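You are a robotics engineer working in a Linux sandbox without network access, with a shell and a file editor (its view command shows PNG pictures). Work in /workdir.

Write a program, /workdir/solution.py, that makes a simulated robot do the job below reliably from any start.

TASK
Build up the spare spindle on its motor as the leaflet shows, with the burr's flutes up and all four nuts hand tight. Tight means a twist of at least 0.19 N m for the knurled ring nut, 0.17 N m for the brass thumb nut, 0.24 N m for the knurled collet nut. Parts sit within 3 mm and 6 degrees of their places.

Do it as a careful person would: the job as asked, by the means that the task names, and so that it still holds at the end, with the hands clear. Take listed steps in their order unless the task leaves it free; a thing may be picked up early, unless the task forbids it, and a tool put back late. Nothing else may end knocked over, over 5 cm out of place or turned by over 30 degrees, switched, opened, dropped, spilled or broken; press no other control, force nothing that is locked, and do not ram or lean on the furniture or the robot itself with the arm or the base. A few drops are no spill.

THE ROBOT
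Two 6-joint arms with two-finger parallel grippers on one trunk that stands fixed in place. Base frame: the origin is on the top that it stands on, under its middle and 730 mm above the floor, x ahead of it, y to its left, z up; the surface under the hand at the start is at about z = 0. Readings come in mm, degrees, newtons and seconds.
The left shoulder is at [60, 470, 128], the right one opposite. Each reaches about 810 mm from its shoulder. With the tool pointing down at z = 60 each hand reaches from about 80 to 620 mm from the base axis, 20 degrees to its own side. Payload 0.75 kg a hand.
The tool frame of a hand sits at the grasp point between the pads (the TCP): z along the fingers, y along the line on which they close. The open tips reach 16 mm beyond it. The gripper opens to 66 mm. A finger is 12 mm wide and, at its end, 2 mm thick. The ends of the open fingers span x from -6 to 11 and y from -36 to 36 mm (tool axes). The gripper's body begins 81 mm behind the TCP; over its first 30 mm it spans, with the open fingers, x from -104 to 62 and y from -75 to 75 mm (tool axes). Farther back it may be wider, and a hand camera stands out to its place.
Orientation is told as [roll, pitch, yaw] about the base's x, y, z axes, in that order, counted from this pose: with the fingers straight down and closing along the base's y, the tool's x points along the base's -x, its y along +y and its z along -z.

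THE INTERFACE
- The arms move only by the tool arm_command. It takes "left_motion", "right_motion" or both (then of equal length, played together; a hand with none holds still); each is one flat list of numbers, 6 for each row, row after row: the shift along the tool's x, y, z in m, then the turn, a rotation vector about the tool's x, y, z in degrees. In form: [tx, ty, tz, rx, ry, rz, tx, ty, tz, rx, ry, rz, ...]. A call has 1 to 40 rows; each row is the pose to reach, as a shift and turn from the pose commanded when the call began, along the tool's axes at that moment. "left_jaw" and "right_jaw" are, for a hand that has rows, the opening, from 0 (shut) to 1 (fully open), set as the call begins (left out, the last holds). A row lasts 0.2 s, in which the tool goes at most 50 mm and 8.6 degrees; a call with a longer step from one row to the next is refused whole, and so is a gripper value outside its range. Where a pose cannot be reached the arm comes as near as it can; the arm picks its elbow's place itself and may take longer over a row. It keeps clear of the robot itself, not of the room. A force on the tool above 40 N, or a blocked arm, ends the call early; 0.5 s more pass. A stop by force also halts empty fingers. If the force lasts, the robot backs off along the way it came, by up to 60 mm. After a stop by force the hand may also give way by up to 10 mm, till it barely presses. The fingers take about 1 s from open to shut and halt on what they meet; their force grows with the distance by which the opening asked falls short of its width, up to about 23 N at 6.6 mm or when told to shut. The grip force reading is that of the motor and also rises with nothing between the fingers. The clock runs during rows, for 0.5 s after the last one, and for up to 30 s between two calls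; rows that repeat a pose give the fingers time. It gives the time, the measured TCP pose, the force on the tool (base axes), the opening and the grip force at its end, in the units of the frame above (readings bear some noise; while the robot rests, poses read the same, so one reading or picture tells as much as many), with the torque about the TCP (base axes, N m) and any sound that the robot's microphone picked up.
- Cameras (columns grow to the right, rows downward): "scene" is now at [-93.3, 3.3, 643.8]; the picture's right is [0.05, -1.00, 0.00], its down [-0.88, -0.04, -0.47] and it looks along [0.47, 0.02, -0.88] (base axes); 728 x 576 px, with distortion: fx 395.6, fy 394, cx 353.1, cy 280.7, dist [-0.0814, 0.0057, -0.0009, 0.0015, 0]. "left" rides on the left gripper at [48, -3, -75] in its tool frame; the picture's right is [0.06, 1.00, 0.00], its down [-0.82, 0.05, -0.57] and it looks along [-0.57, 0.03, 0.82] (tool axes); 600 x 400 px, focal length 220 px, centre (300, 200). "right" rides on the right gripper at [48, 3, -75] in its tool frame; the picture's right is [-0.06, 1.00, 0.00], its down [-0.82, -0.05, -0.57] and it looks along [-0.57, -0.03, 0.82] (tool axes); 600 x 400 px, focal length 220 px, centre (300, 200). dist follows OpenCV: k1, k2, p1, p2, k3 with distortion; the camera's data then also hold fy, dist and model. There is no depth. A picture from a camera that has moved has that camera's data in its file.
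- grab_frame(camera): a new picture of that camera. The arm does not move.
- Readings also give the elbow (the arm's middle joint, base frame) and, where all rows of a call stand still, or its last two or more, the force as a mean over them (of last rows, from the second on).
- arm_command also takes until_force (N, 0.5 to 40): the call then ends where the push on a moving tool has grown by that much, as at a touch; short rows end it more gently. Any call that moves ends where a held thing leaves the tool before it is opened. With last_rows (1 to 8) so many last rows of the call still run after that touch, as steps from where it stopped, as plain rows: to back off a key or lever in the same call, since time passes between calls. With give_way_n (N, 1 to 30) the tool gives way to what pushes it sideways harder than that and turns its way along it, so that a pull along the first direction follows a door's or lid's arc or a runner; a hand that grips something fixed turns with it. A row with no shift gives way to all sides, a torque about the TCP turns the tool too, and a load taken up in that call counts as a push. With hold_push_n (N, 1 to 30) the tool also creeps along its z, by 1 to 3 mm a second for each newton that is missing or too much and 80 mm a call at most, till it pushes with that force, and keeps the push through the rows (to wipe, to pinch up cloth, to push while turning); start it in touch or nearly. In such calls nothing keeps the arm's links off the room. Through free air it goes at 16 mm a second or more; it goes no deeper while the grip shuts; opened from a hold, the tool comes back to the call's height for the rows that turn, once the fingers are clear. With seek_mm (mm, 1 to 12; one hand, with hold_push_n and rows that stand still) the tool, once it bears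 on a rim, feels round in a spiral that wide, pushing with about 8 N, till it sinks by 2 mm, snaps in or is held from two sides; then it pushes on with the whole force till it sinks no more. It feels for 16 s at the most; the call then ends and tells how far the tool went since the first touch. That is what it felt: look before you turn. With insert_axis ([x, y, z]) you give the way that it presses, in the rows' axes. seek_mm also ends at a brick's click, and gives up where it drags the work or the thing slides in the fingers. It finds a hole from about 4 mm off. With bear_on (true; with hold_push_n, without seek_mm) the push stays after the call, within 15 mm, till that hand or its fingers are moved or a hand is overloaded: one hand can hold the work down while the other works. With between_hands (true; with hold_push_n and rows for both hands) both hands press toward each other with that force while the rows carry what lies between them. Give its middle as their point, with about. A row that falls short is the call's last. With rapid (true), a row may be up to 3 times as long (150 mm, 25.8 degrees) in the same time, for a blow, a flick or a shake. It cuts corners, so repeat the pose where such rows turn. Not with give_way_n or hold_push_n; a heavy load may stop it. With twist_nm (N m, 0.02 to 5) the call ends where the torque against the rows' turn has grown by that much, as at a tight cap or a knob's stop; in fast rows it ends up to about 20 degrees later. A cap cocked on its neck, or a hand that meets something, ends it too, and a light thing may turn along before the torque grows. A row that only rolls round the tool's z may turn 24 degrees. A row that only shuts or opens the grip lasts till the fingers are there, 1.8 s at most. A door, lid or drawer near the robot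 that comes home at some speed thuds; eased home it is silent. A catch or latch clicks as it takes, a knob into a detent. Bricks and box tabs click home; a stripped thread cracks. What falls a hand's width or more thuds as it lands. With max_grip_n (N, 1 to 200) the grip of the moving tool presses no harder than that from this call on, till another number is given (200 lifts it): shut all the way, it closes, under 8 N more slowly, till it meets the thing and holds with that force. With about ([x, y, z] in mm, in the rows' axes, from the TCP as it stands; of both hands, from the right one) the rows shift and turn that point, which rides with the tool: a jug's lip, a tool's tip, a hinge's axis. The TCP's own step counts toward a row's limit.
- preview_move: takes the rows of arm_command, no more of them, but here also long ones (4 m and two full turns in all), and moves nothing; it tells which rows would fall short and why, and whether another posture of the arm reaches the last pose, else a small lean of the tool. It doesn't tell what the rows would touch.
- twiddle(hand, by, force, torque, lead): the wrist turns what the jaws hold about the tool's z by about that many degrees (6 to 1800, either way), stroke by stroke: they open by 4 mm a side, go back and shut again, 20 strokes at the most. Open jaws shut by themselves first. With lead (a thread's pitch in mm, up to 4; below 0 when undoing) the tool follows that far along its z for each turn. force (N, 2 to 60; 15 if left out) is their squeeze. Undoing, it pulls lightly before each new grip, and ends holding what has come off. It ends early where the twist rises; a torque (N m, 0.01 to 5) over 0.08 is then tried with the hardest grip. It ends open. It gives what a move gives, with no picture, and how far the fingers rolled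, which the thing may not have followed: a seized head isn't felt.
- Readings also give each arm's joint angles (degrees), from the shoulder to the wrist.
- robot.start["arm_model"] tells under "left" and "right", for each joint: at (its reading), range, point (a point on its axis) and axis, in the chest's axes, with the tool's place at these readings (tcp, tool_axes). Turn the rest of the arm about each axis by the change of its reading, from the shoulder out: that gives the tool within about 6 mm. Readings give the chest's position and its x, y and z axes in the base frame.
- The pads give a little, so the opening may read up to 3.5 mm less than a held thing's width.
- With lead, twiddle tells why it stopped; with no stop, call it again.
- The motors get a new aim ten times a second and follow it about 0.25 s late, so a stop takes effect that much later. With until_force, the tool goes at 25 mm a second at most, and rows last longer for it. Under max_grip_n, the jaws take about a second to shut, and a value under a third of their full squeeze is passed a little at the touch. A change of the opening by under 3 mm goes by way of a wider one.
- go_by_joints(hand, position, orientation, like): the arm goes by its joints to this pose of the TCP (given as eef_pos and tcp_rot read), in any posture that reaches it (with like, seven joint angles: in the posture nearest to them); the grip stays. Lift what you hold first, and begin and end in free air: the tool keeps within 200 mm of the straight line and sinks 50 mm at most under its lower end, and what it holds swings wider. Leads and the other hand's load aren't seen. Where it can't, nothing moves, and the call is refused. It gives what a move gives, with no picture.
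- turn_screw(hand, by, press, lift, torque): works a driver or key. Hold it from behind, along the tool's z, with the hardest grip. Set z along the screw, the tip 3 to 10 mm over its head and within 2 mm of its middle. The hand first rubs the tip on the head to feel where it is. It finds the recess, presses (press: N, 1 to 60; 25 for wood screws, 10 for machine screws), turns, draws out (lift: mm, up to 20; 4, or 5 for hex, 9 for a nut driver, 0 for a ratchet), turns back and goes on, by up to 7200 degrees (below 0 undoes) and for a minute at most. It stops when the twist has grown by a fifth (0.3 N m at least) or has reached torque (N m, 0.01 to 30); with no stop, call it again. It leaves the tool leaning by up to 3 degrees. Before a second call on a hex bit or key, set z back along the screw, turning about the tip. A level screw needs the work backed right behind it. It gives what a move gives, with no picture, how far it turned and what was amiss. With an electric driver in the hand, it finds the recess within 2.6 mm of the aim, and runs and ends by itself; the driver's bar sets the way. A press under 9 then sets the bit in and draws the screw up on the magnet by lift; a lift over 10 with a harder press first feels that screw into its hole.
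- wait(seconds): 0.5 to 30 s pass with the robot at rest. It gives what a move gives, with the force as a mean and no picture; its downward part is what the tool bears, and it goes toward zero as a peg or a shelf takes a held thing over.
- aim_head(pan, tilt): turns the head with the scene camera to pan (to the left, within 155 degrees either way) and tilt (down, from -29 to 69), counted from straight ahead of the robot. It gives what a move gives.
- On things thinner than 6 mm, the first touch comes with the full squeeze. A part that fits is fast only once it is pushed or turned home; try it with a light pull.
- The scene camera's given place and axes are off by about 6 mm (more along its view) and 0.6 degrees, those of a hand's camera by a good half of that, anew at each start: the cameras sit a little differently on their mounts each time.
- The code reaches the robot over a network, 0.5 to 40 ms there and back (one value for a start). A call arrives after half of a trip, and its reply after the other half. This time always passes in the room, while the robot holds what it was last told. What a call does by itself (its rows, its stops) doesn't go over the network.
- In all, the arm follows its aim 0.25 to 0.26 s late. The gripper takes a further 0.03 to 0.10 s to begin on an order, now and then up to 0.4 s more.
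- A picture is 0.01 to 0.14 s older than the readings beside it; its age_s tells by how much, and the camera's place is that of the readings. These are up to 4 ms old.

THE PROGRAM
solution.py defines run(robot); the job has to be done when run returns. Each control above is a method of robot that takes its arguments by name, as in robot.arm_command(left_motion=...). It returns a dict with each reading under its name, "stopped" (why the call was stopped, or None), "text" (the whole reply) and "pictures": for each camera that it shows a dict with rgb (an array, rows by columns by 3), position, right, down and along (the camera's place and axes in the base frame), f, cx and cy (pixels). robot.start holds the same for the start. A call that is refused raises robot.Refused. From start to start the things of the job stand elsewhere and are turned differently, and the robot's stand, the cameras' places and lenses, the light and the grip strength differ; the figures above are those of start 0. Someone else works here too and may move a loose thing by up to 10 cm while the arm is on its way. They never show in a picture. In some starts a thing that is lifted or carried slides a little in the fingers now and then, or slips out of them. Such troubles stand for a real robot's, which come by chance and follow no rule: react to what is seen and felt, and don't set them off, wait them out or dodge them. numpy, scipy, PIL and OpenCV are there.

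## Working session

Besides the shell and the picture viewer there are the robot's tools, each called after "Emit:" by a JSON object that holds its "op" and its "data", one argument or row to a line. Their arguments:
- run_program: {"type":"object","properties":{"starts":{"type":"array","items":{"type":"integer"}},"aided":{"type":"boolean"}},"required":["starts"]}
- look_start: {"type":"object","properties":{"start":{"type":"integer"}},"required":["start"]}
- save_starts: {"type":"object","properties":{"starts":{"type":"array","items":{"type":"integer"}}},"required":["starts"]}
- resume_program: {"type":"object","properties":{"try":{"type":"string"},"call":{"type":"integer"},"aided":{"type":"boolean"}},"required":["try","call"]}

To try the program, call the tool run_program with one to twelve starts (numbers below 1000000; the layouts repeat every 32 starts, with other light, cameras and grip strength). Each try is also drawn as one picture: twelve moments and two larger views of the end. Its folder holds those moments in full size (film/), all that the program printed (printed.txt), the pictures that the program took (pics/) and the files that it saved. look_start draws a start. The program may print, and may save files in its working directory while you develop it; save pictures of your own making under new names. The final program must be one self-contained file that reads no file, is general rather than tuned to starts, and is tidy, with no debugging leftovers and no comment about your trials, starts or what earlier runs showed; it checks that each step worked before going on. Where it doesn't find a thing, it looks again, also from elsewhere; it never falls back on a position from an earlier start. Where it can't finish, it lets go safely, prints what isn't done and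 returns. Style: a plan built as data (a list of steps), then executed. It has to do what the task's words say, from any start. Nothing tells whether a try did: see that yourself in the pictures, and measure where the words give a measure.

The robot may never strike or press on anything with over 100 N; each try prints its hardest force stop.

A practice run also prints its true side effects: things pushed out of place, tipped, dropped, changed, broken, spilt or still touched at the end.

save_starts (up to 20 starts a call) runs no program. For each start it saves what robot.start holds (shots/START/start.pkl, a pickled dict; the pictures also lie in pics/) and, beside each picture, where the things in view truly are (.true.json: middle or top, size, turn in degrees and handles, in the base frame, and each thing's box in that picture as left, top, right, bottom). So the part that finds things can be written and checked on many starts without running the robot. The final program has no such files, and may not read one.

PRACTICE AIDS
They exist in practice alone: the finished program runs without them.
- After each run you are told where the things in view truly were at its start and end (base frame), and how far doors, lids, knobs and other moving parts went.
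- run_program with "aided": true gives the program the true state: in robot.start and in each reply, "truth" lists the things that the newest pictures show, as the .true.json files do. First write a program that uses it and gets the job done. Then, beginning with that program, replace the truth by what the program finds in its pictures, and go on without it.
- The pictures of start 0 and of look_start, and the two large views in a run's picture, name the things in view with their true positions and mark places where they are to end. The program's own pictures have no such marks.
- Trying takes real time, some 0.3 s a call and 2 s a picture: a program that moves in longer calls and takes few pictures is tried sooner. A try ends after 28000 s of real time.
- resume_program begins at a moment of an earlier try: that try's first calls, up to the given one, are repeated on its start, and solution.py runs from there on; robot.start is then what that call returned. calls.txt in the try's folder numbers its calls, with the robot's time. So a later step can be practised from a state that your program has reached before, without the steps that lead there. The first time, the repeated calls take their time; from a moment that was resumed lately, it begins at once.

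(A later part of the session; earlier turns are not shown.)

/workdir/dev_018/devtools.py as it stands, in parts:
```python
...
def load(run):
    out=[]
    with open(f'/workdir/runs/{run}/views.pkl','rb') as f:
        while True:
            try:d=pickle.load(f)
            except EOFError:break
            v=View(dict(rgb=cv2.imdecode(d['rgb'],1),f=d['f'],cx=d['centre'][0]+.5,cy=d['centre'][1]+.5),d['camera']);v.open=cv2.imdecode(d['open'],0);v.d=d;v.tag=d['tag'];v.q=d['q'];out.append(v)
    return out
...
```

```bash
cd /workdir; cat dev/d_arm.py
```

```text
from c_view import *

# ---------------------------------------------------------------- the arms

SHOULDERS = {"left": np.array([60.0, 470.0, 128.0]), "right": np.array([60.0, -470.0, 128.0])}
UPPER_ARM, ELBOW_OFFSET, FOREARM, WRIST = 300.0, 60.0, 300.0, 199.7
LOWEST = np.array([-125.0, -100.0, 22.0, -165.0, 12.0, -168.0])
HIGHEST = np.array([125.0, 67.0, 165.0, 165.0, 121.0, 168.0])
LENSES = {"left": pose(turn((-28.07, -26.44, 83.62)), (47.9, -3.0, -74.0)),
          "right": pose(turn((-26.87, -28.49, 90.17)), (47.9, 2.9, -74.3))}
JAW, TIP = 66.0, 16.2
PLAY = np.array([0.15, 0.62, 0.3, 0.11, 0.15, 0.06])      # by which friction holds each joint back
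LEEWAY = np.array([4.0, 3.0, 7.0, 8.0, 4.0, 6.0])         # from these working limits to the joints' ends

# The arm as a chain of single motions: (which of the six, joint or None, fixed amount, how far it may be off).
CHAIN = (
    (0, None, 0, 7.0), (1, None, 0, 7.0), (2, None, 0, 4.0), (3, None, 0, 0.4), (4, None, 0, 0.4),
    (5, 0, 0, 2.2), (3, None, 0, 0.3), (0, None, 0, 1.0), (4, 1, 0, 1.2),
    (0, None, ELBOW_OFFSET, 1.0), (2, None, UPPER_ARM, 2.0), (3, None, 0, 0.15), (4, 2, 0, 1.2),
    (2, None, FOREARM, 2.0), (0, None, 0, 0.5), (1, None, 0, 0.7), (5, 3, 0, 2.2), (4, 4, 0, 2.2),
    (3, None, 0, 0.15), (2, None, WRIST, 1.5), (5, 5, 0, 3.0))
JOINTS = [k for k, link in enumerate(CHAIN) if link[1] is not None]
DOUBT = np.array([link[3] for link in CHAIN] + [0.6, 0.6, 0.6, 0.3, 0.3, 0.3])

# One finger: x, y outward from the pad, z. Its outline at some heights, and the edges its camera sees.
FINGER = ((16.5, -4.0, 8.0, 0.0, 2.0), (-35.0, -19.5, 19.0, 4.8, 24.5), (-55.0, -26.0, 22.0, 6.8, 32.0),
          (-81.0, -26.0, 24.0, 8.0, 36.0))
FINGER_EDGES = np.array([
    [5.85, 0, 16.14, -3.85, 0.2, 16.18], [-2.26, 0.39, 14.43, -24.19, 6.18, -49.54],
    [8.36, 1.7, 16.81, 18.8, 24.29, -35.02], [7.1, 5.1, -27.69, 10.64, 7.33, -46.91],
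    [13.28, 7.07, -46.35, 20.61, 8.16, -54.19], [7.47, 8.07, -55.4, 18.69, 8.37, -55.26]]).reshape(-1, 2, 3)
PALM = Shape(Solid(-108, -81, 2, (21, 73)), Solid(-200, -108, 10, (22, 32)),
             Solid(-105, -72, 2, (15, 16), (45, 0)), Solid(-86, -74, 4, (18, 0), (18, 0)),
             Solid(-150, -105, 2, (43, 21), (-68, 0)), Solid(-105, -94, 2, (21, 21), (-83, 0)))


class Trouble(Exception):
    """A move or a step did not come out as it should."""


class Lost(Trouble):
    """A part is no longer where it was: in the fingers, on the bench or on the motor."""


class Hopeless(Trouble):
    """Every way that is known has been tried."""


def link_pose(which, amount):
    T = np.eye(4)
    if which < 3:
        T[which, 3] = amount
    else:
        i, j, c, s = (which + 1) % 3, (which + 2) % 3, math.cos(math.radians(amount)), math.sin(math.radians(amount))
        T[i, i], T[i, j], T[j, i], T[j, j] = c, -s, s, c
    return T


def link_poses(shoulder, q, errors=np.zeros(len(CHAIN))):
    """The frame after each motion of the chain; the last one is the tool."""
    frames = [shoulder]
    for (which, joint, amount, _), error in zip(CHAIN, errors):
        amount = (amount if joint is None else q[joint]) + error
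        frames.append(frames[-1] @ link_pose(which, amount) if amount else frames[-1])
    return frames[1:]


def joints_for(T):
    """Joint angles that put the tool of a faultless arm at T, told from its shoulder; the elbow is up."""
    x, y, z = (T[:3, 3] - WRIST * T[:3, 2]).tolist()
    upper, offset = math.hypot(UPPER_ARM, ELBOW_OFFSET), math.atan2(ELBOW_OFFSET, UPPER_ARM)
    bend = math.acos(min(1, max(-1, (x * x + y * y + z * z - upper ** 2 - FOREARM ** 2) / (2 * upper * FOREARM))))
    lift = math.atan2(math.hypot(x, y), z) - math.atan2(FOREARM * math.sin(bend), upper + FOREARM * math.cos(bend))
    waist = math.atan2(y, x)
    c, s, cf, sf = math.cos(waist), math.sin(waist), math.cos(lift + bend), math.sin(lift + bend)
    M = (np.array([[c * cf, s * cf, -sf], [-s, c, 0], [c * sf, s * sf, cf]]) @ T[:3, :3]).tolist()
    return np.degrees([waist, lift - offset, bend + offset,
                       math.atan2(M[1][2], M[0][2]), math.acos(max(-1, min(1, M[2][2]))), math.atan2(M[2][1], -M[2][0])])


def joint_room(q):
    """Degrees between a posture and the nearest limit; the wrist also keeps off the waist's axis."""
    return float(min(np.minimum(q - LOWEST, HIGHEST - q).min(), (wrist_reach(q) - 60) / 4))


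def wrist_reach(q):
    lift, bend = np.radians(q[1:3])
    return UPPER_ARM * math.sin(lift) + ELBOW_OFFSET * math.cos(lift) + FOREARM * math.sin(lift + bend)


def droop(q):
    """By how much the arm's own weight draws the joints past their aim."""
    return np.array([0, 0.003 * (wrist_reach(q) - 270), 0, 0, 0.15, 0])


def both_fingers(points, gap):
    points = points + (0, gap / 2, 0)
    return np.r_[points, points * (1, -1, 1)]


@functools.cache
def finger_skin():
    heights = np.r_[np.arange(16.5, -8, -3.0), np.arange(-11, -82, -7.0)]
    rings = np.array([np.interp(-heights, -np.array(FINGER)[:, 0], column) for column in np.array(FINGER).T]).T
    return np.array([(x, y, z) for z, x0, x1, y0, y1 in rings
                     for x in np.linspace(x0, x1, 7) for y in np.linspace(y0, y1, 4)
                     if x in (x0, x1) or y in (y0, y1)])


@functools.cache
def hand_clouds(*gaps):
    """The fingertips at these openings, and the rest of the hand."""
    fingers = np.concatenate([both_fingers(finger_skin(), gap) for gap in gaps])
    tips = fingers[:, 2] > -5
    return Cloud(fingers[tips]), Cloud(np.r_[fingers[~tips], PALM.skin(6)[0]], 32)


class FingerEdges:
    """The open fingers as a shape that can be fitted in their own camera's picture."""
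    middle = np.zeros(3)

    @staticmethod
    def edges(eye, step):
        share = np.linspace(0.12, 0.88, 14)[:, None, None]
        points = (FINGER_EDGES[:, 0] * (1 - share) + FINGER_EDGES[:, 1] * share).reshape(-1, 3)
        tangents = np.tile(unit(FINGER_EDGES[:, 1] - FINGER_EDGES[:, 0]), (len(share), 1))
        return both_fingers(points, JAW), both_fingers(tangents, 0)


def camera_of(picture):
    axes = np.c_[picture["right"], picture["down"], picture["along"]]
    return pose(Rotation.from_matrix(axes).as_matrix(), picture["position"])


class Arm:
    """One arm: where its tool truly is, learnt from its pictures of the motor, and how to move it there.

    True poses are told in the bench's frame; `q` are joint angles as the motors read them.
    """

    def __init__(self, robot, hand, stand):
        self.robot, self.hand = robot, hand
        self.shoulder = pose(p=SHOULDERS[hand])
        self.root = stand @ self.shoulder
        self.note(robot.start)
        self.aim = self.read_pose
        picture = robot.start["pictures"][hand]
        self.told_lens = inv(self.read_pose) @ camera_of(picture)
        self.lens = self.find_lens(picture)
        self.errors, self.doubt = np.zeros(len(DOUBT)), np.diag(DOUBT ** 2)
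        self.sights, self.drift = [], np.eye(4)
        self.sag = np.zeros(6)    # what has to be added to each joint's aim, as the last moves have shown
        self.jaw = JAW            # the opening last asked for
        self.load = None          # what it holds, placed in the tool's frame

    # -- readings

    def note(self, reply):
        self.reply = reply
        roll, pitch, yaw = reply[self.hand + "_tcp_rot"]
        self.read_pose = pose(rz(yaw) @ ry(pitch) @ rx(roll) @ DOWN, reply[self.hand + "_eef_pos"])
        self.q = joints_for(inv(self.shoulder) @ self.read_pose)
        self.gap, self.twist = reply[self.hand + "_finger_gap"], reply[self.hand + "_wrist_torque"][2]
        self.presses = reply[self.hand + "_wrist_force"][2] > 3.5
        self.force = reply[self.hand + "_wrist_force"]  # dev

    @property
    def tool(self):
        return self.tool_at(self.q)

    def tool_at(self, q):
        return self.drift @ link_poses(self.root, q, self.errors)[-1]

    def rough_joints(self, T):
        return joints_for(inv(self.root) @ T) - self.errors[JOINTS]

    def joints(self, T, rounds=3):
        """The readings at which the tool is truly at T."""
        home = inv(self.root)
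        q = wanted = joints_for(home @ T)
        for _ in range(rounds):
            q = q + wrap(wanted - joints_for(home @ self.tool_at(q)))
        return q

    # -- learning where the hand is

    def find_lens(self, picture):
        """Where the camera sits on the hand, from the fingers in its picture."""
        view, fingers = View(picture, LENSES[self.hand]), Body(FingerEdges, np.eye(4))
        steps = np.array([(*xyz, 0, 0, 0) for xyz in itertools.product(np.arange(-11, 11.1, 0.8), repeat=3)])
        start = nudged(fingers.T, steps[edge_scores(fingers, [view], steps)[0].argmax()])
        found = fit(fingers, [view], spread_of(4, 4, 4, 0.15, 0.15, 0.15), start=start)
        return inv(found.T) @ LENSES[self.hand]

    def camera_at(self, q):
        """The camera's pose, and how it moves with each error of the chain."""
        frames = link_poses(self.root, q, self.errors)
        camera = nudged(frames[-1] @ self.lens, self.errors[-6:])
        moves = np.zeros((6, len(DOUBT)))
        for k, (frame, which) in enumerate(zip(frames + [camera] * 6, [link[0] for link in CHAIN] + list(range(6)))):
            axis = frame[:3, which % 3]
            moves[:, k] = np.r_[axis, 0, 0, 0] if which < 3 else np.r_[np.radians(np.cross(frame[:3, 3], axis)), axis]
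        return camera, moves

    @property
    def mount(self):
        return nudged(self.lens, self.errors[-6:])

    def snap(self):
        """A new picture, placed by what is known of the arm, with the fingers masked."""
        picture = self.robot.grab_frame(camera=self.hand)["pictures"][self.hand]
        self.q = joints_for(inv(self.shoulder) @ camera_of(picture) @ inv(self.told_lens))
        view = View(picture, self.mount)
        for finger in np.split(both_fingers(finger_skin(), self.gap), 2):
            view.open[view.outline(finger, 2) > 0] = 0
        view.q, view.camera = self.q, self.camera_at(self.q)[0]
        return view

    def sight(self, view, rig, covers=()):
        """Fits the rig in a picture and learns from it; tells whether it was there."""
        camera, moves = self.camera_at(view.q)
        floor = spread_about(spread_of(0.2, 0.2, 0.2, 0.05, 0.05, 0.05), camera)
        spread = moves @ self.doubt @ moves.T + floor
        view.camera, start, self.drift = camera, rig.T, np.eye(4)
        found = fit(rig, [view], 4 * spread, covers, (3, 2, 1.5), start, 4)
        if found.share < 0.85 or len(self.sights) < 5:
            spread = spread + 9 * floor
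            for size in (1.7, 0.15, 0.02):
                steps = scatter(spread * size, 1200)
                start = nudged(start, steps[edge_scores(Body(rig.shape, start), [view], steps, covers, 9)[0].argmax()])
            second = fit(rig, [view], 4 * spread, covers, (6, 4, 3, 2, 1.5), start, 4)
            found = second if second.share > found.share + 0.03 else found
        view.share = found.share
        if found.share * found.count < (80 if len(self.sights) < 3 else 30) or found.share < 0.45:
            return False
        view.camera = inv(found.T) @ camera
        self.sights.append((view.q, view.camera, np.linalg.solve(np.eye(6) + found.sharpness @ floor, found.sharpness)))
        self.learn()
        self.drift = view.camera @ inv(self.camera_at(view.q)[0])
        return True

    def learn(self):
        """The errors of the chain that best explain all sights so far."""
        for _ in range(3 if len(self.sights) < 6 else 1):
            sharpness, pull = np.diag(DOUBT ** -2), -self.errors / DOUBT ** 2
            for q, seen, weight in self.sights:
                camera, moves = self.camera_at(q)
                miss = between(np.eye(4), seen @ inv(camera))
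                if len(self.sights) > 4 and q is not self.sights[-1][0]:
                    weight = weight / (1 + miss @ weight @ miss / 20)
                sharpness += moves.T @ weight @ moves
                pull += moves.T @ weight @ miss
            self.doubt = np.linalg.inv(sharpness)
            self.errors = self.errors + self.doubt @ pull

    # -- moving

    def rows(self, aims):
        return (np.array([between(self.aim, T) for T in aims]) * (1e-3, 1e-3, 1e-3, 1, 1, 1)).ravel().tolist()

    def refuses(self, T):
        """Whether the robot would keep the tool from a pose near the arm's own foot."""
        inward = (self.root - T)[:3, 3] * (1, 1, 0)
        if norm(inward) > 230:
            return False
        aim = link_poses(self.shoulder, self.joints(shift(*6 * unit(inward)) @ T))[-1]
        return "no clear posture" in self.robot.preview_move(**{self.hand + "_motion": self.rows([aim])})["text"]

    def order(self, aims, jaw=None, **options):
        """Sends poses, as the robot reads them, as rows. Tells why it stopped, if it did."""
        if jaw is not None:
            self.jaw = min(jaw, JAW)
            options[self.hand + "_jaw"] = float(self.jaw / JAW)
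        while aims:
            sent = list(itertools.takewhile(lambda T: norm(between(self.aim, T)[3:]) < 178, aims[:40]))
            self.note(self.robot.arm_command(**{self.hand + "_motion": self.rows(sent)}, **options))
            stopped, short = self.reply["stopped"], "out of reach" in self.reply["text"]
            if stopped or short:
                self.aim_at(self.read_pose)
                if self.load and "left the tool" in str(stopped):
                    name, self.load = self.load.kind.name, None
                    raise Lost(f"the {name} slipped from the fingers")
                if short:
                    raise Trouble(f"the {self.hand} arm fell short of its way")
                return stopped
            self.aim, aims = sent[-1], aims[len(sent):]
        return None

    def aim_at(self, T):
        """Gives the arm its aim outright, for a call that is cut short leaves it unknown."""
        self.aim, angles = T, Rotation.from_matrix(T[:3, :3] @ DOWN).as_euler("xyz", degrees=True)
        with contextlib.suppress(self.robot.Refused):
            self.note(self.robot.go_by_joints(hand=self.hand, position=T[:3, 3].tolist(), orientation=angles.tolist(),
                                              like=list(self.reply[self.hand + "_joint angles"])))

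    def follow(self, path, jaw=None, free=True, **options):
        """Moves through postures. Each joint is aimed past its goal by what its friction takes.

        The miss at the end is learnt; if the hand is not free, then only that in height, and only while it bears on nothing.
        """
        began = stuck = self.q
        told, aims, way = joints_for(inv(self.shoulder) @ self.aim), [self.aim], np.zeros(6)
        for q in path:
            moves = np.abs(q - stuck) > (0.025, 0.04, 0.04, 0.06, 0.06, 0.1)
            way, stuck = np.where(moves, np.sign(q - stuck), way), np.where(moves, q, stuck)
            before, told = told, np.clip(stuck - droop(stuck) + self.sag + way * PLAY, LOWEST - LEEWAY, HIGHEST + LEEWAY)
            for pieces in itertools.count(1):
                piece = [link_poses(self.shoulder, before + (told - before) * (k + 1) / pieces)[-1] for k in range(pieces)]
                steps = [between(A, B) for A, B in itertools.pairwise(aims[-1:] + piece)]
                if all(norm(step[:3]) < 49.5 and norm(step[3:]) < 8.5 for step in steps):
                    break
            aims += piece
        stopped = self.order(aims[1:], jaw, **options)
        if not stopped and wrist_reach(stuck) > 200 and (free or not self.presses):
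            trust = (0.6 if np.abs(stuck - began).max() > 15 else 0.4) if free else np.array([0, 0.3, 0.3, 0, 0, 0])
            self.sag = np.clip(self.sag + trust * np.clip(stuck - self.q, -0.8, 0.8) * np.abs(way), -1.2, 1.2)
        return stopped

    def glide(self, T, step=12.0, jaw=None, rests=0, **options):
        """Moves the tool straight to T, by about `step` a row."""
        start = self.tool
        move = between(start, T)
        rows = max(1, math.ceil(max(norm(move[:3]), 3 * norm(move[3:])) / step))
        path = [self.joints(nudged(start, move * (k + 1) / rows)) for k in range(rows)]
        if joint_room(path[-1]) < -3:
            raise Trouble(f"the {self.hand} arm cannot reach there")
        return self.follow(path + path[-1:] * rests, jaw, **options)

    def settle(self, T, near=0.5, tries=4):
        """Corrects till the tool is that near T."""
        for _ in range(tries):
            miss = between(self.tool, T)
            if norm(miss[:3]) < near and norm(miss[3:]) < near + 0.3 or self.glide(T):
                break

    def steered(self, point, xy):
        """The tool's pose if the wrist alone, which has least friction, bends to bring a point of the tool over xy."""
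        T = self.tool
        wrist = carry(T, (0, 0, -WRIST))
        lever = carry(T, point) - wrist
        return pose(p=wrist) @ pose(swing(lever, np.r_[xy - wrist[:2], lever[2]])) @ pose(p=-wrist) @ T

    def steer(self, point, xy, near=0.35, tries=4):
        for _ in range(tries):
            if norm(carry(self.tool, point)[:2] - xy) < near:
                break
            self.glide(self.steered(point, xy))

    def roll(self, degrees, rests=0, **options):
        """Turns the tool about its own axis, by the last joint alone."""
        count = max(1, math.ceil(abs(degrees) / 23.5))
        aims = [self.aim @ pose(rz(degrees * (k + 1) / count)) for k in range(count)]
        return self.order(aims + aims[-1:] * rests, **options)

    def set_jaw(self, opening, rows=1):
        self.order([self.aim] * rows, opening)

    def grips(self, kind):
        """Whether the jaws stand as they would on a part of this kind; the pads give a little."""
        return abs(self.gap + 1.3 - kind.width) < 3
```

```bash
cd /workdir; cat dev/h_grip.py dev/f_plan.py
```

```text
from g_find import *

# ---------------------------------------------------------------- choosing a grip

BACK_OFF = 50.0           # from where the open hand looks at what it is about to take
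LIFT = 26.0
SPARES = (14.0, 7.0)      # by which the jaws open wider than a part: as a rule, and in a tight spot
REACHES = (6, 4.5, 3, 1.5, 0, -1.5, -3)
FLIP = pose(ry(180))


def pinch(spin, lean, height, reach):
    """The tool's pose in a part's frame; the fingertips reach so far past the part's axis."""
    return facing(spin, lean, (0, 0, height)) @ shift(-min(2.0, abs(lean) / 10), 0, reach - TIP)


def opening_for(kind, spare=SPARES[0]):
    return min(JAW, kind.width + spare)


def strain(arm, T):
    """How awkward a tool pose is for an arm; infinite out of its reach."""
    q = arm.rough_joints(T)
    room = joint_room(q)
    if room < 3:
        return np.inf
    return (max(0, 42 - q[2]) / 7 + max(0, q[2] - 140) / 8 + max(0, 35 - q[4]) / 8 + max(0, 12 - room) / 8
            + abs(q[3]) / 45 + abs(q[5]) / 200 + max(0, abs(q[5]) - 100) / 20)


@dataclass
class Place:
    """Where a part is to go, straight down from above. Heights are those of its foot."""
    at: tuple
    seat: float               # where it comes to rest
    ledges: tuple = ()        # where it may catch on its way, from the top down
    guide: float = 0.0        # the height on the part that has to be led best
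    turns: range = range(0, 360, 10)      # by which it may be turned about its axis
    stance: np.ndarray = field(default_factory=lambda: np.eye(3))
    cost: float = 0.0
    base: Body = None         # what the place is on, if that may be pushed about

    def pose(self, spin=0.0, height=None):
        """The pose of a part there, on its seat or at another height."""
        T = pose(self.stance @ rz(spin), (*self.at, self.seat if height is None else height))
        return self.base.T @ T if self.base else T

    @property
    def top(self):
        return max(self.ledges, default=self.seat)


@dataclass
class Grip:
    """A way to take a part and to bring it to a place."""
    arm: Arm
    take: np.ndarray          # the tool's pose as it takes the part
    opening: float
    hold: np.ndarray          # the part's pose in the tool's frame
    place: Place
    spin: float               # of the part at its place
    cost: float


def ways_to_put(arm, kind, hold, place):
    """The spins of a held part at a place that the arm can reach, each after its cost."""
    found = []
    for spin in place.turns:
        tool = place.pose(spin) @ inv(hold)
        if tool[2, 2] < 0 and (abs(tool[2, 1]) < 0.09 or not kind.round or place.stance[2, 2] > 0.7):
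            found.append((max(strain(arm, tool), 0.8 * strain(arm, shift(z=place.top - place.seat + 16) @ tool)), spin))
    return [entry for entry in found if entry[0] < np.inf]


def best_put(arm, kind, hold, places, obstacles):
    """For a part that is held so, the best (cost, place, spin); None if there is no room at any."""
    best, gaps = None, (kind.width, opening_for(kind))
    ways = [(cost + place.cost, place, spin) for place in places for cost, spin in ways_to_put(arm, kind, hold, place)]
    for cost, place, spin in sorted(ways, key=lambda entry: entry[0])[:60]:
        if best and cost > best[0]:
            break
        tips, rest = hand_room(arm, place.pose(spin, place.seat + 0.5) @ inv(hold), gaps, obstacles)
        if tips > 0.8 and rest > 3:
            cost += max(0, 2.5 - tips) + max(0, 10 - rest) / 2
            if best is None or cost < best[0]:
                best = cost, place, spin
    return best


def pinches(part, arms, leans):
    """All pinches of a part that an arm can reach, as (cost, arm, the part's pose, spin, lean, height)."""
    kind, found = part.kind, []
    for T in [part.T] + [part.T @ shift(z=kind.shape.high[2]) @ FLIP] * kind.either_way:
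        up = T[2, :3]
        first = heading(up) if norm(up[:2]) > 0.05 else 0 if not kind.round else -heading(T[:3, 0])
        for spin, lean in itertools.product(first + np.arange(0, 360, 15), leans):
            R = T[:3, :3] @ facing(spin, lean)[:3, :3]
            if R[2, 2] > -0.35 or abs(R[2, 1]) > 0.45:
                continue
            for arm, (rank, height) in itertools.product(arms, enumerate(kind.heights)):
                tool = T @ pinch(spin, lean, height, 4)
                if (cost := strain(arm, tool)) < np.inf:
                    cost = (max(cost, strain(arm, tool @ shift(z=-BACK_OFF)) - 1, strain(arm, shift(z=LIFT) @ tool) - 1)
                            + leans[lean] + 0.4 * rank
                            + 8 * abs(R[2, 1]) + 3.4 * (1 + R[2, 2]))
                    found.append((cost, arm, T, spin, lean, height))
    return sorted((entry for entry in found if entry[0] < np.inf), key=lambda entry: entry[0])


def choose_grip(part, places, arms, bodies, leans, shunned=(), spare=SPARES[0]):
    """The best way to bring a part to one of the places in one go, or None. Tool poses that failed are shunned."""
    kind, best, puts = part.kind, None, {}
    gaps, obstacles, itself = (kind.width, opening_for(kind, spare)), Obstacles(bodies), Obstacles([part])
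    least = min((place.cost for place in places), default=None)
    for cost, arm, T, spin, lean, height in pinches(part, arms, leans) if places else ():
        if best and cost + least + 0.5 > best.cost:
            break
        for reach in REACHES:
            hold = inv(pinch(spin, lean, height, reach))
            take = T @ inv(hold)
            key = arm.hand, lean, height, reach, round(spin) * (not kind.round)
            if puts.get(key, True) is None:
                continue
            if min(itself.room(cloud, take, 3) for cloud in hand_clouds(kind.width + 6)) < 2.0:
                continue
            tips, rest = hand_room(arm, take, gaps, obstacles)
            if rest < 1.5 and reach == REACHES[0] and hand_room(arm, take @ shift(z=-9), gaps, obstacles)[1] < 3:
                break
            if tips < 1.0 or rest < 3 or min(hand_room(arm, take @ shift(z=-BACK_OFF), (JAW,), obstacles)) < 5:
                continue
            if min(min(hand_room(arm, take @ shift(z=-back), gaps[1:], obstacles)) for back in (12, 28)) < 1.0:
                continue
            if key not in puts:
                puts[key] = best_put(arm, kind, inv(pinch(spin * (not kind.round), lean, height, reach)), places, obstacles)
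            if puts[key]:
                total = cost + puts[key][0] + (REACHES[0] - reach) / 4 + max(0, 1.8 - tips) + max(0, 10 - rest) / 2
                total += sum(max(0, 6 - norm(between(take, other)) / 10) for other in shunned)
                if best is None or total < best.cost:
                    if arm.refuses(take):
                        break
                    best = Grip(arm, take, gaps[1], hold, puts[key][1], puts[key][2] - spin * kind.round, total)
                if tips > 1.8:
                    break
    return best


def free_spots(kind, arms, bodies, count):
    """Level spots with room for a part and a hand, first those that suit all of these arms."""
    obstacles, found = Obstacles(bodies), []
    round_it = np.concatenate([r * level(np.arange(0, 360, 20)) for r in (0, kind.shape.radius + 10, kind.shape.radius + 26)])
    for at in PLACES[30:-30:8, 50:-50:8].reshape(-1, 3):
        if at[2] <= MAT and downhill(at[:2], kind.shape.radius + 8) is None and obstacles.distance(at + 7 * UP + round_it).min() > 6:
            strains = [min(strain(arm, facing(heading(at - arm.root[:3, 3]), lean, at + 25 * UP)) + lean / 25
                           for lean in (0, 25)) for arm in arms]
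            crowding = max(0, 110 - obstacles.distance(at + [115 * UP])[0]) / 12
            found.append((np.minimum(strains, 7).sum() + crowding + (at[2] < MAT), at[:2]))
    chosen = []
    for _, xy in sorted(found, key=lambda entry: entry[0]):
        if len(chosen) < count and all(norm(xy - other) > 70 for other in chosen):
            chosen.append(xy)
    return chosen


def standing_places(kind, arms, bodies):
    """Places for a part on its foot: some for both arms, and one that is handy for each."""
    spots_ = free_spots(kind, arms, bodies, 4) + [xy for arm in arms for xy in free_spots(kind, [arm], bodies, 1)]
    return [Place(tuple(xy), ground(xy[None])[0]) for xy in spots_]


def lying_places(kind, arms, bodies):
    """Places for a part on its side, with its top towards an arm, which can then stand it up."""
    places = []
    for arm in arms:
        for xy in free_spots(kind, [arm], bodies, 3):
            azimuth = heading(arm.root[:2, 3] - xy)
            T = rested(kind.shape, tipped(azimuth, kind.lying) @ rz(azimuth), xy)
            places.append(Place(tuple(T[:2, 3]), T[2, 3], turns=range(0, 360, 10 if kind.round else 180), stance=T[:3, :3]))
    return places


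EASY_LEANS = {lean: (abs(lean - 20) / 30) ** 2 for lean in range(-20, 71, 10)}
WIDE_LEANS = EASY_LEANS | {lean: -lean / 15 for lean in range(-60, -29, 10)}
ALL_LEANS = {lean: abs(abs(lean) - 90) / 60 for lean in range(-150, 151, 10) if abs(lean) > 35}
DETOUR = 5.0              # the cost of putting a part down on the way


def cheapest(*grips):
    return min(filter(None, grips), key=lambda grip: grip.cost, default=None)


def plan_grip(part, place, leans, arms, bodies, shunned=()):
    """The next grip that gets a part to its place: straight there, or first to where it can be taken better."""
    kind = part.kind

    def direct(part, *more):
        return choose_grip(part, [place], arms, bodies, leans, *more)

    def standing_up(part, *more):
        return choose_grip(part, stops, arms, bodies, WIDE_LEANS, *more)

    def priced(places, *ways):
        """Those places from which the part can go on, with what that costs."""
        for stop in places:
            onward = cheapest(*(way(Part(kind, stop.pose())) for way in ways))
            stop.cost = DETOUR + onward.cost if onward else np.inf
        return [stop for stop in places if stop.cost < np.inf]

    stops = sides = None
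    for spare in SPARES:
        best = direct(part, shunned, spare)
        if not best or best.cost > 10:
            stops = stops or priced(standing_places(kind, arms, bodies), direct)
            best = cheapest(best, standing_up(part, shunned, spare))
        if part.T[2, 2] < 0.9 and (not best or best.cost > 14):
            sides = sides or priced(lying_places(kind, arms, bodies), direct, standing_up)
            best = cheapest(best, choose_grip(part, sides, arms, bodies, ALL_LEANS, shunned, spare))
        if best:
            return best
    return None
from e_parts import *

# ---------------------------------------------------------------- moving among things


def facing(azimuth, lean, at=(0, 0, 0)):
    """A tool pose whose camera looks along the azimuth, its fingers leaning that way from straight down."""
    return pose(rz(azimuth) @ ry(-lean) @ DOWN, at)


BALLS = np.r_[[30] * 3, 38, [32] * 5, 42, 45]


def arm_room(arm, q, obstacles):
    """The room round the upper arm and the forearm, which are covered with balls."""
    waist, lift, bend = (q + arm.errors[JOINTS])[:3]
    ahead = level(waist)
    upper, offset, fore = (ahead * math.sin(a) + UP * math.cos(a) for a in np.radians([lift, lift + 90, lift + bend]))
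    balls = np.r_[np.outer((0.6, 0.8, 1), UPPER_ARM * upper),
                  UPPER_ARM * upper + ELBOW_OFFSET * offset + np.outer(np.arange(8) / 7, FOREARM * fore)]
    return (obstacles.distance(carry(arm.root, balls)) - BALLS).min()


def clearance(arm, q, obstacles, within=30.0):
    """The room round an arm in a posture, with what it holds."""
    T = arm.tool_at(q)
    rooms = [obstacles.room(cloud, T, within) for cloud in hand_clouds(2 * round(arm.gap / 2))]
    if arm.load:
        rooms.append(obstacles.room(arm.load.shape.cloud, T @ arm.load.T, within))
    return min(*rooms, arm_room(arm, q, obstacles) + 15)


def postures(stations, spacing=36.0):
    """Postures from station to station, about `spacing` mm of the hand's way apart."""
    path = []
    for a, b in itertools.pairwise(stations):
        A, B = (link_poses(np.eye(4), q)[-1] for q in (a, b))
        way = max(norm(A[:3, 3] - B[:3, 3]), 5.0 * np.abs(b - a).max(), 5.0 * norm(between(A, B)[3:]))
        count = max(1, math.ceil(way / spacing))
        path += [a + (b - a) * (k + 1) / count for k in range(count)]
    return path


def raised(arm, q, height):
    """The posture with the tool lifted to a height, drawn in and tipped forward as far as that needs."""
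    T = arm.tool_at(q)
    if T[2, 3] >= height:
        return q
    inward = -level(heading(T[:3, 3] - arm.root[:3, 3]))
    for back, tip in sorted(itertools.product((0, 30, 70, 120, 180), (0, 15, 30, 50)), key=lambda v: v[0] + 3 * v[1]):
        R = turn(np.cross(UP, inward) * tip) @ T[:3, :3]
        up = arm.joints(pose(R, np.r_[T[:2, 3], height] + back * inward), 1)
        if joint_room(up) > 0 and np.abs(up - q).max() < 110:
            return up
    return q


def explore(start, goal, is_free):
    """Stations between two postures, from a tree of free moves grown out of each; None if the trees do not meet."""
    random, trees = np.random.default_rng(0), ([[start]], [[goal]])
    for attempt in range(600):
        growing, other = trees[::1 - 2 * (attempt % 2)]
        branch = growing[random.integers(len(growing))]
        q = branch[-1] + random.normal(size=6) * random.uniform(0.1, 1) * (25, 20, 20, 35, 30, 50)
        if joint_room(q) > 0 and is_free([branch[-1], q]):
            growing.append(branch + [q])
            nearest = min(other, key=lambda branch: norm((branch[-1] - q) * (3, 3, 2, 1, 1, 0.5)))
            if is_free([q, nearest[-1]]):
                stations = (growing[-1] + nearest[::-1])[::1 - 2 * (attempt % 2)]
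                for k in range(len(stations) - 2, 0, -1):
                    if is_free([stations[k - 1], stations[k + 1]]):
                        del stations[k]
                return stations
    return None


def route(arm, goal, bodies, margin=22.0):
    """A path of postures to the goal that keeps off the bodies."""
    start, obstacles = arm.q, Obstacles(bodies)
    ends = [(arm.tool_at(q)[:3, 3], clearance(arm, q, obstacles, margin)) for q in (start, goal)]

    def lack(stations, enough):
        """The worst share of the room wanted that is lacking on the way; it is not followed up beyond `enough`."""
        worst = 0.0
        for q in postures(stations, 18):
            at = arm.tool_at(q)[:3, 3]
            need = min([margin] + [room - 1.0 + 0.25 * norm(at - end) for end, room in ends])
            worst = max(worst, (need - clearance(arm, q, obstacles, margin)) / max(need, 1.0))
            if worst >= enough:
                break
        return worst

    ways = [[start, goal]]
    for height in (130, 190, 250, 310, 370, 430):
        up, down = raised(arm, start, height), raised(arm, goal, height)
        rest = raised(arm, np.array([(start[0] + goal[0]) / 2, -20, 110, 0, 90, (start[5] + goal[5]) / 2]), height)
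        ways += [[start, up, goal], [start, down, goal], [start, up, down, goal], [start, up, rest, down, goal]]
    ways = [[q for k, q in enumerate(way) if k == 0 or q is not way[k - 1]] for way in ways]
    best, least = None, 0.6
    for way in sorted({np.array(way).tobytes(): way for way in ways}.values(), key=lambda way: len(postures(way))):
        if least > 0 and (worst := lack(way, least)) < least:
            best, least = way, worst
    if least > 0.35:
        best = explore(start, goal, lambda way: lack(way, 0.3) < 0.3) or best
    if best is None:
        raise Trouble(f"no free way for the {arm.hand} arm")
    *path, a, b = [start] + postures(best)
    return (path + [a])[1:] + [a + (b - a) * share for share in (0.6, 0.9, 1.0)]


def hand_room(arm, T, gaps, obstacles):
    """The room round the fingertips, and that round the rest of the hand and the arm."""
    tips, rest = (obstacles.room(cloud, T, 10) for cloud in hand_clouds(*gaps))
    return tips, min(rest, arm_room(arm, arm.rough_joints(T), obstacles) - 5)


def way_out(arm, T, gap, bodies):
    """A pose to which the open hand can back straight away from T, with room there to open it fully."""
    obstacles, best = Obstacles(bodies), (-np.inf, T)
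    needs = np.minimum(hand_room(arm, T, (gap,), obstacles), 3) - 0.5
    options = itertools.product((50, 75, 35), (0, 20, -20, 45, -45, 70, -70, 90), (0, 15, 30))
    for length, slant, lean in sorted(options, key=lambda v: abs(v[0] - 55) + abs(v[1]) + 1.5 * v[2]):
        move = np.r_[ry(-slant) @ (0, 0, -length), 0, -lean, 0]
        poses = [nudged(T, move * share) for share in (0.08, 0.16, 0.3, 0.45, 0.6, 0.8, 1.0)]
        if min(joint_room(arm.rough_joints(P)) for P in poses[2::2]) > 0:
            merit = min(min(hand_room(arm, poses[-1], (JAW,), obstacles)) / 8 - 1,
                        min((hand_room(arm, P, (gap,), obstacles) - needs).min() for P in poses))
            if merit >= 0:
                return poses[-1]
            best = max(best, (merit, poses[-1]), key=lambda entry: entry[0])
    return best[1]


def viewpoint(arm, target, bodies, azimuth, lean, distance, margin=30.0):
    """A posture, near the wish, from which the hand's camera has the target in plain view."""
    ray, obstacles = np.array([-0.33, 0.0, 0.944]), Obstacles(bodies)
    options = itertools.product((0, 20, -20, 40, -40, 70, -70, 100, -100), (0, 12, -12, 25, -25, 40, -40, 55), (0, 35, 80, 130))
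    for swerve, tip, back in sorted(options, key=lambda v: abs(v[0]) + 1.5 * abs(v[1]) + 0.6 * v[2]):
        T = facing(azimuth + swerve, lean + tip, target) @ pose(p=-arm.lens[:3, 3] - ray * (distance + back))
        q = arm.joints(T, 1)
        if joint_room(q) > 3 and clearance(arm, q, obstacles, margin) >= margin - 0.01:
            eye = carry(T, arm.lens[:3, 3])
            if not any(body.hides(np.array([target + 22 * unit(eye - target)]), eye)[0] for body in bodies):
                return arm.joints(T)
    return None
```

```bash
cd /workdir; cat /tmp/nuts.sh; cat /tmp/L; cat dev/devtools.py; cat dev/runner.txt; cat dev/build.py; bash /tmp/nuts.sh 018 "27 2 9" | cut -c1-900
```

```text
for s in $2; do echo "--- $s $(python3 -c "
import json,statistics as S
L=[json.loads(l) for l in open('/workdir/runs/$1_start$s/calls.jsonl')]
for h in('left','right'):print(h,S.median([d[h+'_finger_force'] for d in L if 19<d.get(h+'_finger_gap',0)<22]or[0]),end=' ')")"
/tmp/L $1 $s | awk '/^==/{if(n)print ""; n=($0~/nut/); if(n)printf "%s: ",$3; k=0} n&&/more/{printf "%s ", $3; m=1; next} n&&/ roll /{if(m){printf "| "}else printf "."; m=0} n&&/TROUBLE/{printf "T "}END{print ""}' | sed 's/0\././g' | cut -c1-330; done
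#!/bin/bash
# L run start [from-pattern] [to-pattern] : filtered log
f=/workdir/runs/$1_start$2/log.txt
grep -v "preview_move\|arm_command stops so far: ., the hardest at .. N$\|go_by_joints stops" $f | cut -c9- | sed 's/; the commanded pose is now the measured one//; s/  */ /g; s/np.float64//g' | awk -v a="$3" -v b="$4" 'a==""||$0~a{on=1} on&&b!=""&&$0~b&&seen{exit} on{print;seen=1}'
import sys,pickle,time,json
from k_main import *
import a_geom,j_work,i_bench
np.set_printoptions(suppress=True,linewidth=200,precision=2)
LOG=open('log.txt','a');T0=time.time()
def log(*a): print(f'[{time.time()-T0:5.0f}]',*a,file=LOG,flush=True)
N=[0]
def keep(view,tag,**k):
    N[0]+=1;d=dict(rgb=cv2.imencode('.png',view.rgb)[1],open=cv2.imencode('.png',view.open)[1],f=view.f,centre=view.centre,camera=view.camera,q=getattr(view,'q',None),tag=tag,**k)
    with open('views.pkl','ab') as f: pickle.dump(d,f)
def load(run):
    out=[]
    with open(f'/workdir/runs/{run}/views.pkl','rb') as f:
        while True:
            try:d=pickle.load(f)
            except EOFError:break
            v=View(dict(rgb=cv2.imdecode(d['rgb'],1),f=d['f'],cx=d['centre'][0]+.5,cy=d['centre'][1]+.5),d['camera']);v.open=cv2.imdecode(d['open'],0);v.d=d;v.tag=d['tag'];v.q=d['q'];out.append(v)
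    return out
def draw(view,bodies,at=None,half=60,k=3,rot=True,spacing=2.):
    im=cv2.resize(view.rgb,None,fx=k,fy=k,interpolation=cv2.INTER_CUBIC)
    for b in bodies:
        for u in view.project(carry(b.T,view.trace(b,(),spacing)[0])): cv2.circle(im,tuple(np.clip((u+.5)*k-.5,-9,9999).round().astype(int).tolist()),0 if k<4 else 1,(255,0,0) if k<4 else (0,255,255),-1)
    if at is not None:
        u=np.clip(view.project(np.array(at,float)),half,view.size-half).astype(int);im=im[(u[1]-half)*k:(u[1]+half)*k,(u[0]-half)*k:(u[0]+half)*k]
    return np.ascontiguousarray(im[::-1,::-1] if rot else im)
sys.path.insert(0,'/workdir');from mont import mont
class Rec:
    """Logs every call of the robot to calls.jsonl and keeps the newest truth."""
    def __init__(s,robot):
        s.robot=robot;s.start=robot.start;s.Refused=robot.Refused;s.f=open('calls.jsonl','a');s.truth={};s.n=0;s.take(robot.start)
    def take(s,r):
        T=r.get('truth') or []
        for t in T:
            for k in [k for k,u in s.truth.items() if u['name']==t['name'] and (norm(np.subtract(u['centre'],t['centre']))<4 or not any(w in t['name'] for w in('dowel','bearing','thumb')))]: del s.truth[k]
        for t in T: s.truth[t['name'],tuple(t['centre'])]=t
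        if T: s.last=T
    def __getattr__(s,name):
        def call(**k):
            r=getattr(s.robot,name)(**k);s.n+=1;s.take(r)
            extra=[l for l in r.get('text','').split('\n') if not l.startswith(('left_','right_','left joints','right joints','time:','chest','head pan'))]
            d={a:b for a,b in r.items() if a not in('text','pictures','truth')};d.update(call=name,n=s.n,args={a:(b if not a.endswith('motion') else np.round(b,5).tolist()) for a,b in k.items()},extra=extra)
            s.f.write(json.dumps(d,default=lambda x:np.asarray(x).tolist())+'\n');s.f.flush()
            if name not in('grab_frame','aim_head') and (r.get('stopped') or extra): 'as much as was asked' in str(r.get('stopped')) and name=='arm_command' or log('  #',s.n,name,(' | '.join(extra) or r['stopped'])[:400])
            return r
        return call

import builtins
builtins.log=log;builtins.keep=keep
class P(pickle.Pickler):
    def persistent_id(s,o):
        if isinstance(o,Kind):return('k',o.name)
        if isinstance(o,Rec):return('r',0)
        if isinstance(o,View):return('v',0)
        if o is RIG:return('g',0)
        if isinstance(o,Shape):
            for k in KINDS:
                if o is k.shape:return('s',k.name)
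def save(o,name):
    with open(name,'wb') as f:P(f).dump(o)
def restore(name,robot):
    K={k.name:k for k in KINDS}
    class U(pickle.Unpickler):
        def persistent_load(s,i):return {'k':lambda:K[i[1]],'s':lambda:K[i[1]].shape,'r':lambda:robot,'g':lambda:RIG,'v':lambda:None}[i[0]]()
    return U(open(name,'rb')).load()
def true(b,kind,near):
    L=[t for t in b.robot.last if t['name']==kind.name]
    if not L:return 'unseen'
    t=min(L,key=lambda t:norm(t['centre']-b.m-near));return f"TRUE {np.array(t['centre'])-b.m} tilt {t['tilt']} yaw {t['yaw']}"
builtins.true=true
def seed(b):
    b.m=np.array([t for t in b.robot.truth.values() if t['name']=='spindle motor'][0]['centre'])*(1,1,0)
    pickle.dump((b.robot.truth,b.m,b.stand),open('truth.pkl','wb'))
    for t in b.robot.truth.values():
        for k in KINDS:
            if k.name==t['name']:
                p=np.array(t['centre'])-b.m;vs=sorted([v for v in b.views if v.shows(p[None]+(0,0,10),[b.rig])[0]],key=lambda v:norm(v.eye-p))[:3]
                part=locate(k,vs,p[:2],3,[b.rig]) if vs else Part(k,rested(k.shape,np.eye(3),p[:2]))
                if t['tilt']<3 and part.tilt>170: part.T=part.T@shift(z=k.shape.high[2])@FLIP
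                b.parts.append(part)

def begin(robot,run,call):
    robot=Rec(robot);robot.n=call;b=restore(f'/workdir/runs/{run}/state{call}.pkl',robot);robot.last=getattr(b,'last',[]);return robot,b
def mark(b):
    b.last=b.robot.last;save(b,f'state{b.robot.n}.pkl');log('== state',b.robot.n,'t',b.arms['left'].reply['time'],b.arms['right'].reply['time'])

_run=run
_init=Fitter.__init__
def _dev_init(s,robot):
    L=[t for t in robot.truth.values() if t['name']=='spindle motor']
    s.m=np.array(L[0]['centre'])*(1,1,0) if L else np.zeros(3)
    robot.last=getattr(robot.__dict__,'get')('last',[]);robot.fitter=s
    _init(s,robot)
Fitter.__init__=_dev_init
def run(robot):
    robot=Rec(robot)
    try: _run(robot)
    except Exception:
        import traceback;log(traceback.format_exc());print(traceback.format_exc()[-600:])
    log('END cpu',round(time.process_time()),robot.fitter.now())
"""build.py dev|final [steps] -> /workdir/solution.py"""
import sys,re,os
os.chdir('/workdir/dev')
F='a_geom b_shape c_view d_arm e_parts f_plan g_find h_grip i_bench j_work k_main'.split()
def text(dev):
    out=[]
    for f in F:
        L=[l for l in open(f+'.py').read().split('\n') if not re.match(r'from [a-k]_\w+ import \*',l) and (dev or not l.endswith('# dev'))]
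        out.append('\n'.join(L).strip('\n'))
    return re.sub(r'\n{4,}','\n\n\n','\n\n\n'.join(out))+'\n'
if sys.argv[1]=='final':
    open('/workdir/solution.py','w').write(text(False))
else:
    d=open('devtools.py').read();d=d[:d.index('def seed(b)')]
    d='\n'.join(l for l in d.split('\n') if not l.startswith(('from k_main','import a_geom','sys.path.insert')))
    extra=open(sys.argv[2]).read() if len(sys.argv)>2 else ''
    open('/workdir/solution.py','w').write(text(True)+d+open('runner.txt').read()+extra)
--- 27 left 21.0 right 21.0 
ring: .....39 .36 | 
thumb: ..........22 .16 .07 | .16 .24 .21 .15 | .15 .2 .19 .21 | .07 .21 .23 .18 .06 | 
thumb: ........05 .05 .1 .09 .1 .12 .05 .1 .09 .07 | .14 .16 .15 .14 .18 .13 .13 .19 .19 .19 .2 .17 .24 .16 .19 .14 .06 | .15 .15 .12 .14 .1 .29 .28 | 
collet: .....08 .17 .39 .42 | 
--- 2 left 33.0 right 32.95 
ring: .....33 .35 | 
thumb: ..........21 .22 .17 .27 .29 | 
thumb: ........06 .05 .08 | .09 .07 .07 | .08 .05 .03 | .12 .03 .1 .08 .11 .1 .1 .14 .07 .08 | .07 .08 .13 .12 .12 .13 .07 .08 | .2 .28 | .2 .21 .24 .24 .29 .27 .26 .27 .23 .16 | .26 .22 | T .29 .3 | 
collet: ......32 .21 .23 .47 .52 | 
--- 9 left 25.9 right 26.0 
ring: .....41 .37 | T .32 .39 | 
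thumb: ..........06 .15 .18 .16 .24 .23 .22 .08 | .12 .2 .21 | .06 .24 .2 .18 | 
thumb: .....04 .09 .14 .21 | .07 .11 .08 .07 | ...08 .11 .09 .1 .09 .09 | .17 .15 .1 .02 .13 .15 .18 | .13 .09 .07 | .09 .14 .16 .12 .19 .15 .11 .19 .18 .17 .2 .21 .17 .21 .19 .19 .18 .2 .17 .22 .18 .16 .23 .28 .26 .25 | T .17 .21 .18 .14 | .1 .25 .27 .18 | .07 .12 .23 .16 | 
collet: .....42 .35 .32 | .45 .36 | .41 .33 .26 | 
```

```bash
cd /workdir; cat dev/e_parts.py; ls runs/018_start27; tail -c 1500 runs/018_start27/printed.txt; cat shots/0/pics/000_scene.true.json | python -c "
import json,sys
d=json.load(sys.stdin)
print(type(d))
for e in (d if isinstance(d,list) else d.items()): print(str(e)[:260])
" | head -30
```

```text
from d_arm import *

# ---------------------------------------------------------------- the kit

MAT, FLANGE, SHAFT_STEP, SHAFT_TOP, STUD_TOP = 12.0, 94.1, 164.5, 216.5, 190.5
STUDS, DOWEL_HOLES = ((0, 49), (0, -49)), ((28, 28), (-28, -28))
BURR_HOLE = (95, -290)

BOARD = Solid(0, MAT, 1, (128, 338), (15.2, 0), rims=(False, True))
RACK = Solid(MAT, 24.2, 3, (17.2, 97), (95, -209.7), rims=(False, True), holes_below=(),
             holes=((95, -130, 4.1), (95, -180, 4.1), (95, -235, 7.5), (*BURR_HOLE, 4.1)))
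PLATE = Solid(MAT, 20.2, 2, (56.9, 66.8), rims=(False, True))
KIT_BOARD = Shape(BOARD, RACK, Solid(MAT, 12.3, 0.2, (7, 75), (-103.8, 0), rims=(False, True)))
MOTOR = Shape(
    PLATE,
    Solid(20, 78.5, 5, (30, 35), rims=(False, False)),
    Solid(78.5, FLANGE, 5.5, (32.5, 54.5), holes=tuple((*at, 4.7) for at in DOWEL_HOLES), holes_below=()),
    Solid(FLANGE, SHAFT_STEP, 12.3),
    Solid(SHAFT_STEP, SHAFT_TOP, 10.7, holes=((0, 0, 8.5),), holes_below=(), rims=(False, True)),
    *(Solid(FLANGE, STUD_TOP, 2.7, at=at) for at in STUDS))
RIG = Shape(*KIT_BOARD.solids, *MOTOR.solids)

SHEET = Shape(Solid(-3, 0, 0.2, (148.5, 210), (148.5, 0), rims=(False, True)))
SHEET_FOOT = Shape(Solid(0, 6, 1, (96, 210), (96, 0)))
SHEET_LEAN = pose(ry(-60.3), (0, 0, 6))


def ring(height, outer, inner, **more):
    return Solid(0, height, outer, holes=((0, 0, inner),), bevel=1.15, **more)


@dataclass(eq=False)
class Kind:
    """A sort of part. Its frame is at the middle of its foot, with z along its axis."""
    name: str
    count: int
    colour: str
    shape: Shape
    width: float                  # where it is pinched
    heights: tuple                # at which it may be pinched, the best one first
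    either_way: bool = False      # it is the same upside down
    round: bool = True            # else it is the same after half a turn
    lying: float = 90.0           # its tilt when it lies on its side


DOWEL = Kind("steel dowel", 2, "steel", Shape(Solid(0, 29.8, 3.8, bevel=0.9)), 8, (24, 15), either_way=True)
SHIELD = Kind("end shield", 1, "black", Shape(
    Solid(0, 10.2, 5, (33, 54.8), holes=tuple((*at, 4.3) for at in STUDS) + tuple((*at, 5) for at in DOWEL_HOLES),
          holes_below=()),
    Solid(10.2, 22, 23, holes=((0, 0, 13.5),), holes_below=())), 46, (17,), round=False)
BEARING = Kind("ball bearing", 2, "red", Shape(ring(12, 23.4, 12.7, lines=((12, 15.8), (12, 19.9), (0, 15.8), (0, 19.9)))),
               47, (7,), either_way=True)
SPACER = Kind("brass spacer", 1, "brass", Shape(ring(15.75, 16.95, 13)), 34, (9,), either_way=True)
RING_NUT = Kind("knurled ring nut", 1, "blue", Shape(ring(10.8, 19.6, 12.9)), 40, (6.5,), either_way=True)
HOUSING = Kind("nose housing", 1, "steel", Shape(
    Solid(0, 76, 29, holes=((0, 0, 11.8),), holes_below=((0, 0, 24.4),), bevel=0.5),
    *(Solid(66.3, 76, 2, (9, 15), (0, side * 43), holes=((0, side * 49, 4.9),), holes_below=((0, side * 49, 3.8),))
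      for side in (1, -1))), 58, (64, 48, 38, 30), round=False)
THUMB_NUT = Kind("brass thumb nut", 2, "brass", Shape(
    Solid(0, 4, 6.8, holes_below=((0, 0, 3.4),)),
    Solid(4, 14.7, 10.6, holes=((0, 0, 3.4),), holes_below=(), bevel=0.7)), 22, (10,))
DUST_RING = Kind("dust ring", 1, "orange", Shape(ring(9.75, 18.85, 11.2)), 38, (6,), either_way=True)
COLLET = Kind("spring collet", 1, "steel", Shape(
    Solid(0, 19, 6.2, r_top=8.5, holes_below=((0, 0, 4.5),), rims=(True, False)),
    Solid(19, 27, 8.5, r_top=7.95, holes=((0, 0, 3.2),), holes_below=(), rims=(False, True))), 17, (23, 15), lying=84)
BURR = Kind("gold trimming burr", 1, "purple", Shape(
    Solid(0, 35.5, 2.75), Solid(35.5, 41.1, 4.25), Solid(41.1, 61.9, 3.95, rims=(False, True))), 8, (52,), lying=88)
COLLET_NUT = Kind("knurled collet nut", 1, "black", Shape(
    Solid(0, 20, 15.65, holes_below=((0, 0, 11),)),
    Solid(20, 24, 14.7, r_top=14.15, holes=((0, 0, 5.5),), holes_below=(), rims=(False, True))), 32, (13,))
KINDS = (SHIELD, HOUSING, BEARING, RING_NUT, DUST_RING, BURR, SPACER, THUMB_NUT, COLLET_NUT, COLLET, DOWEL)


class Part(Body):
    """A part of the kit, where it is thought to be."""

    def __init__(self, kind, T, flat=True):
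        super().__init__(kind.shape, T)
        self.kind, self.flat = kind, flat
        self.score, self.share, self.fitted = 0.0, 0.0, False

    @property
    def tilt(self):
        tilt = angle(self.T[:3, 2], UP)
        return min(tilt, 180 - tilt) if self.kind.either_way else tilt

    def meets(self, other):
        """Whether the two would take up the same room."""
        return Obstacles([other]).room(self.shape.cloud, self.T) < -3


def ground(xy):
    """The height of what a loose part would rest on."""
    heights = np.zeros(len(xy))
    for solid in (BOARD, RACK, PLATE):
        heights[(np.abs(xy - solid.at) < np.add(solid.core, solid.r)).all(1)] = solid.z1
    return heights


def rested(shape, R, xy):
    """The pose of a shape turned by R and let down with its middle over xy."""
    T = pose(R, np.r_[xy, 0] - R @ shape.middle)
    points = carry(T, shape.skin(4)[0])
    return shift(z=(ground(points[:, :2]) - points[:, 2]).max()) @ T


def fixtures(stand):
    """What the arms must keep off besides the kit: the table, the walls and the robot's own mast and feet."""
    room = Shape(Solid(-40, 0, 1, (900, 1200)), Solid(0, 1200, 1, (900, 50), (0, 640)), Solid(0, 1200, 1, (50, 1200), (430, 0)))
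    mast = Shape(Solid(0, 25, 58, at=(8, 0)), Solid(0, 700, 32))
    feet = Shape(*(Solid(0, top, r, at=tuple(SHOULDERS[hand][:2])) for hand in HANDS for top, r in ((15, 108), (110, 80), (190, 70))))
    return [Body(room, np.eye(4)), Body(mast, stand), Body(feet, stand)]
calls.jsonl
calls.txt
film
film.png
log.txt
pics
printed.txt
solution.py
views.pkl
The spindle is built up.
<class 'dict'>
('time_s', 0.0)
('things', [{'name': 'steel dowel', 'centre': [431.0, 133.0, 15.0], 'size': [8.0, 8.0, 30.0], 'yaw': -173.0, 'tilt': 0, 'foot_top_z': [0.0, 30.0], 'box': [298, 187, 303, 198]}, {'name': 'steel dowel', 'centre': [237.0, -265.0, 27.0], 'size': [8.0, 8.0, 30.0], 
```

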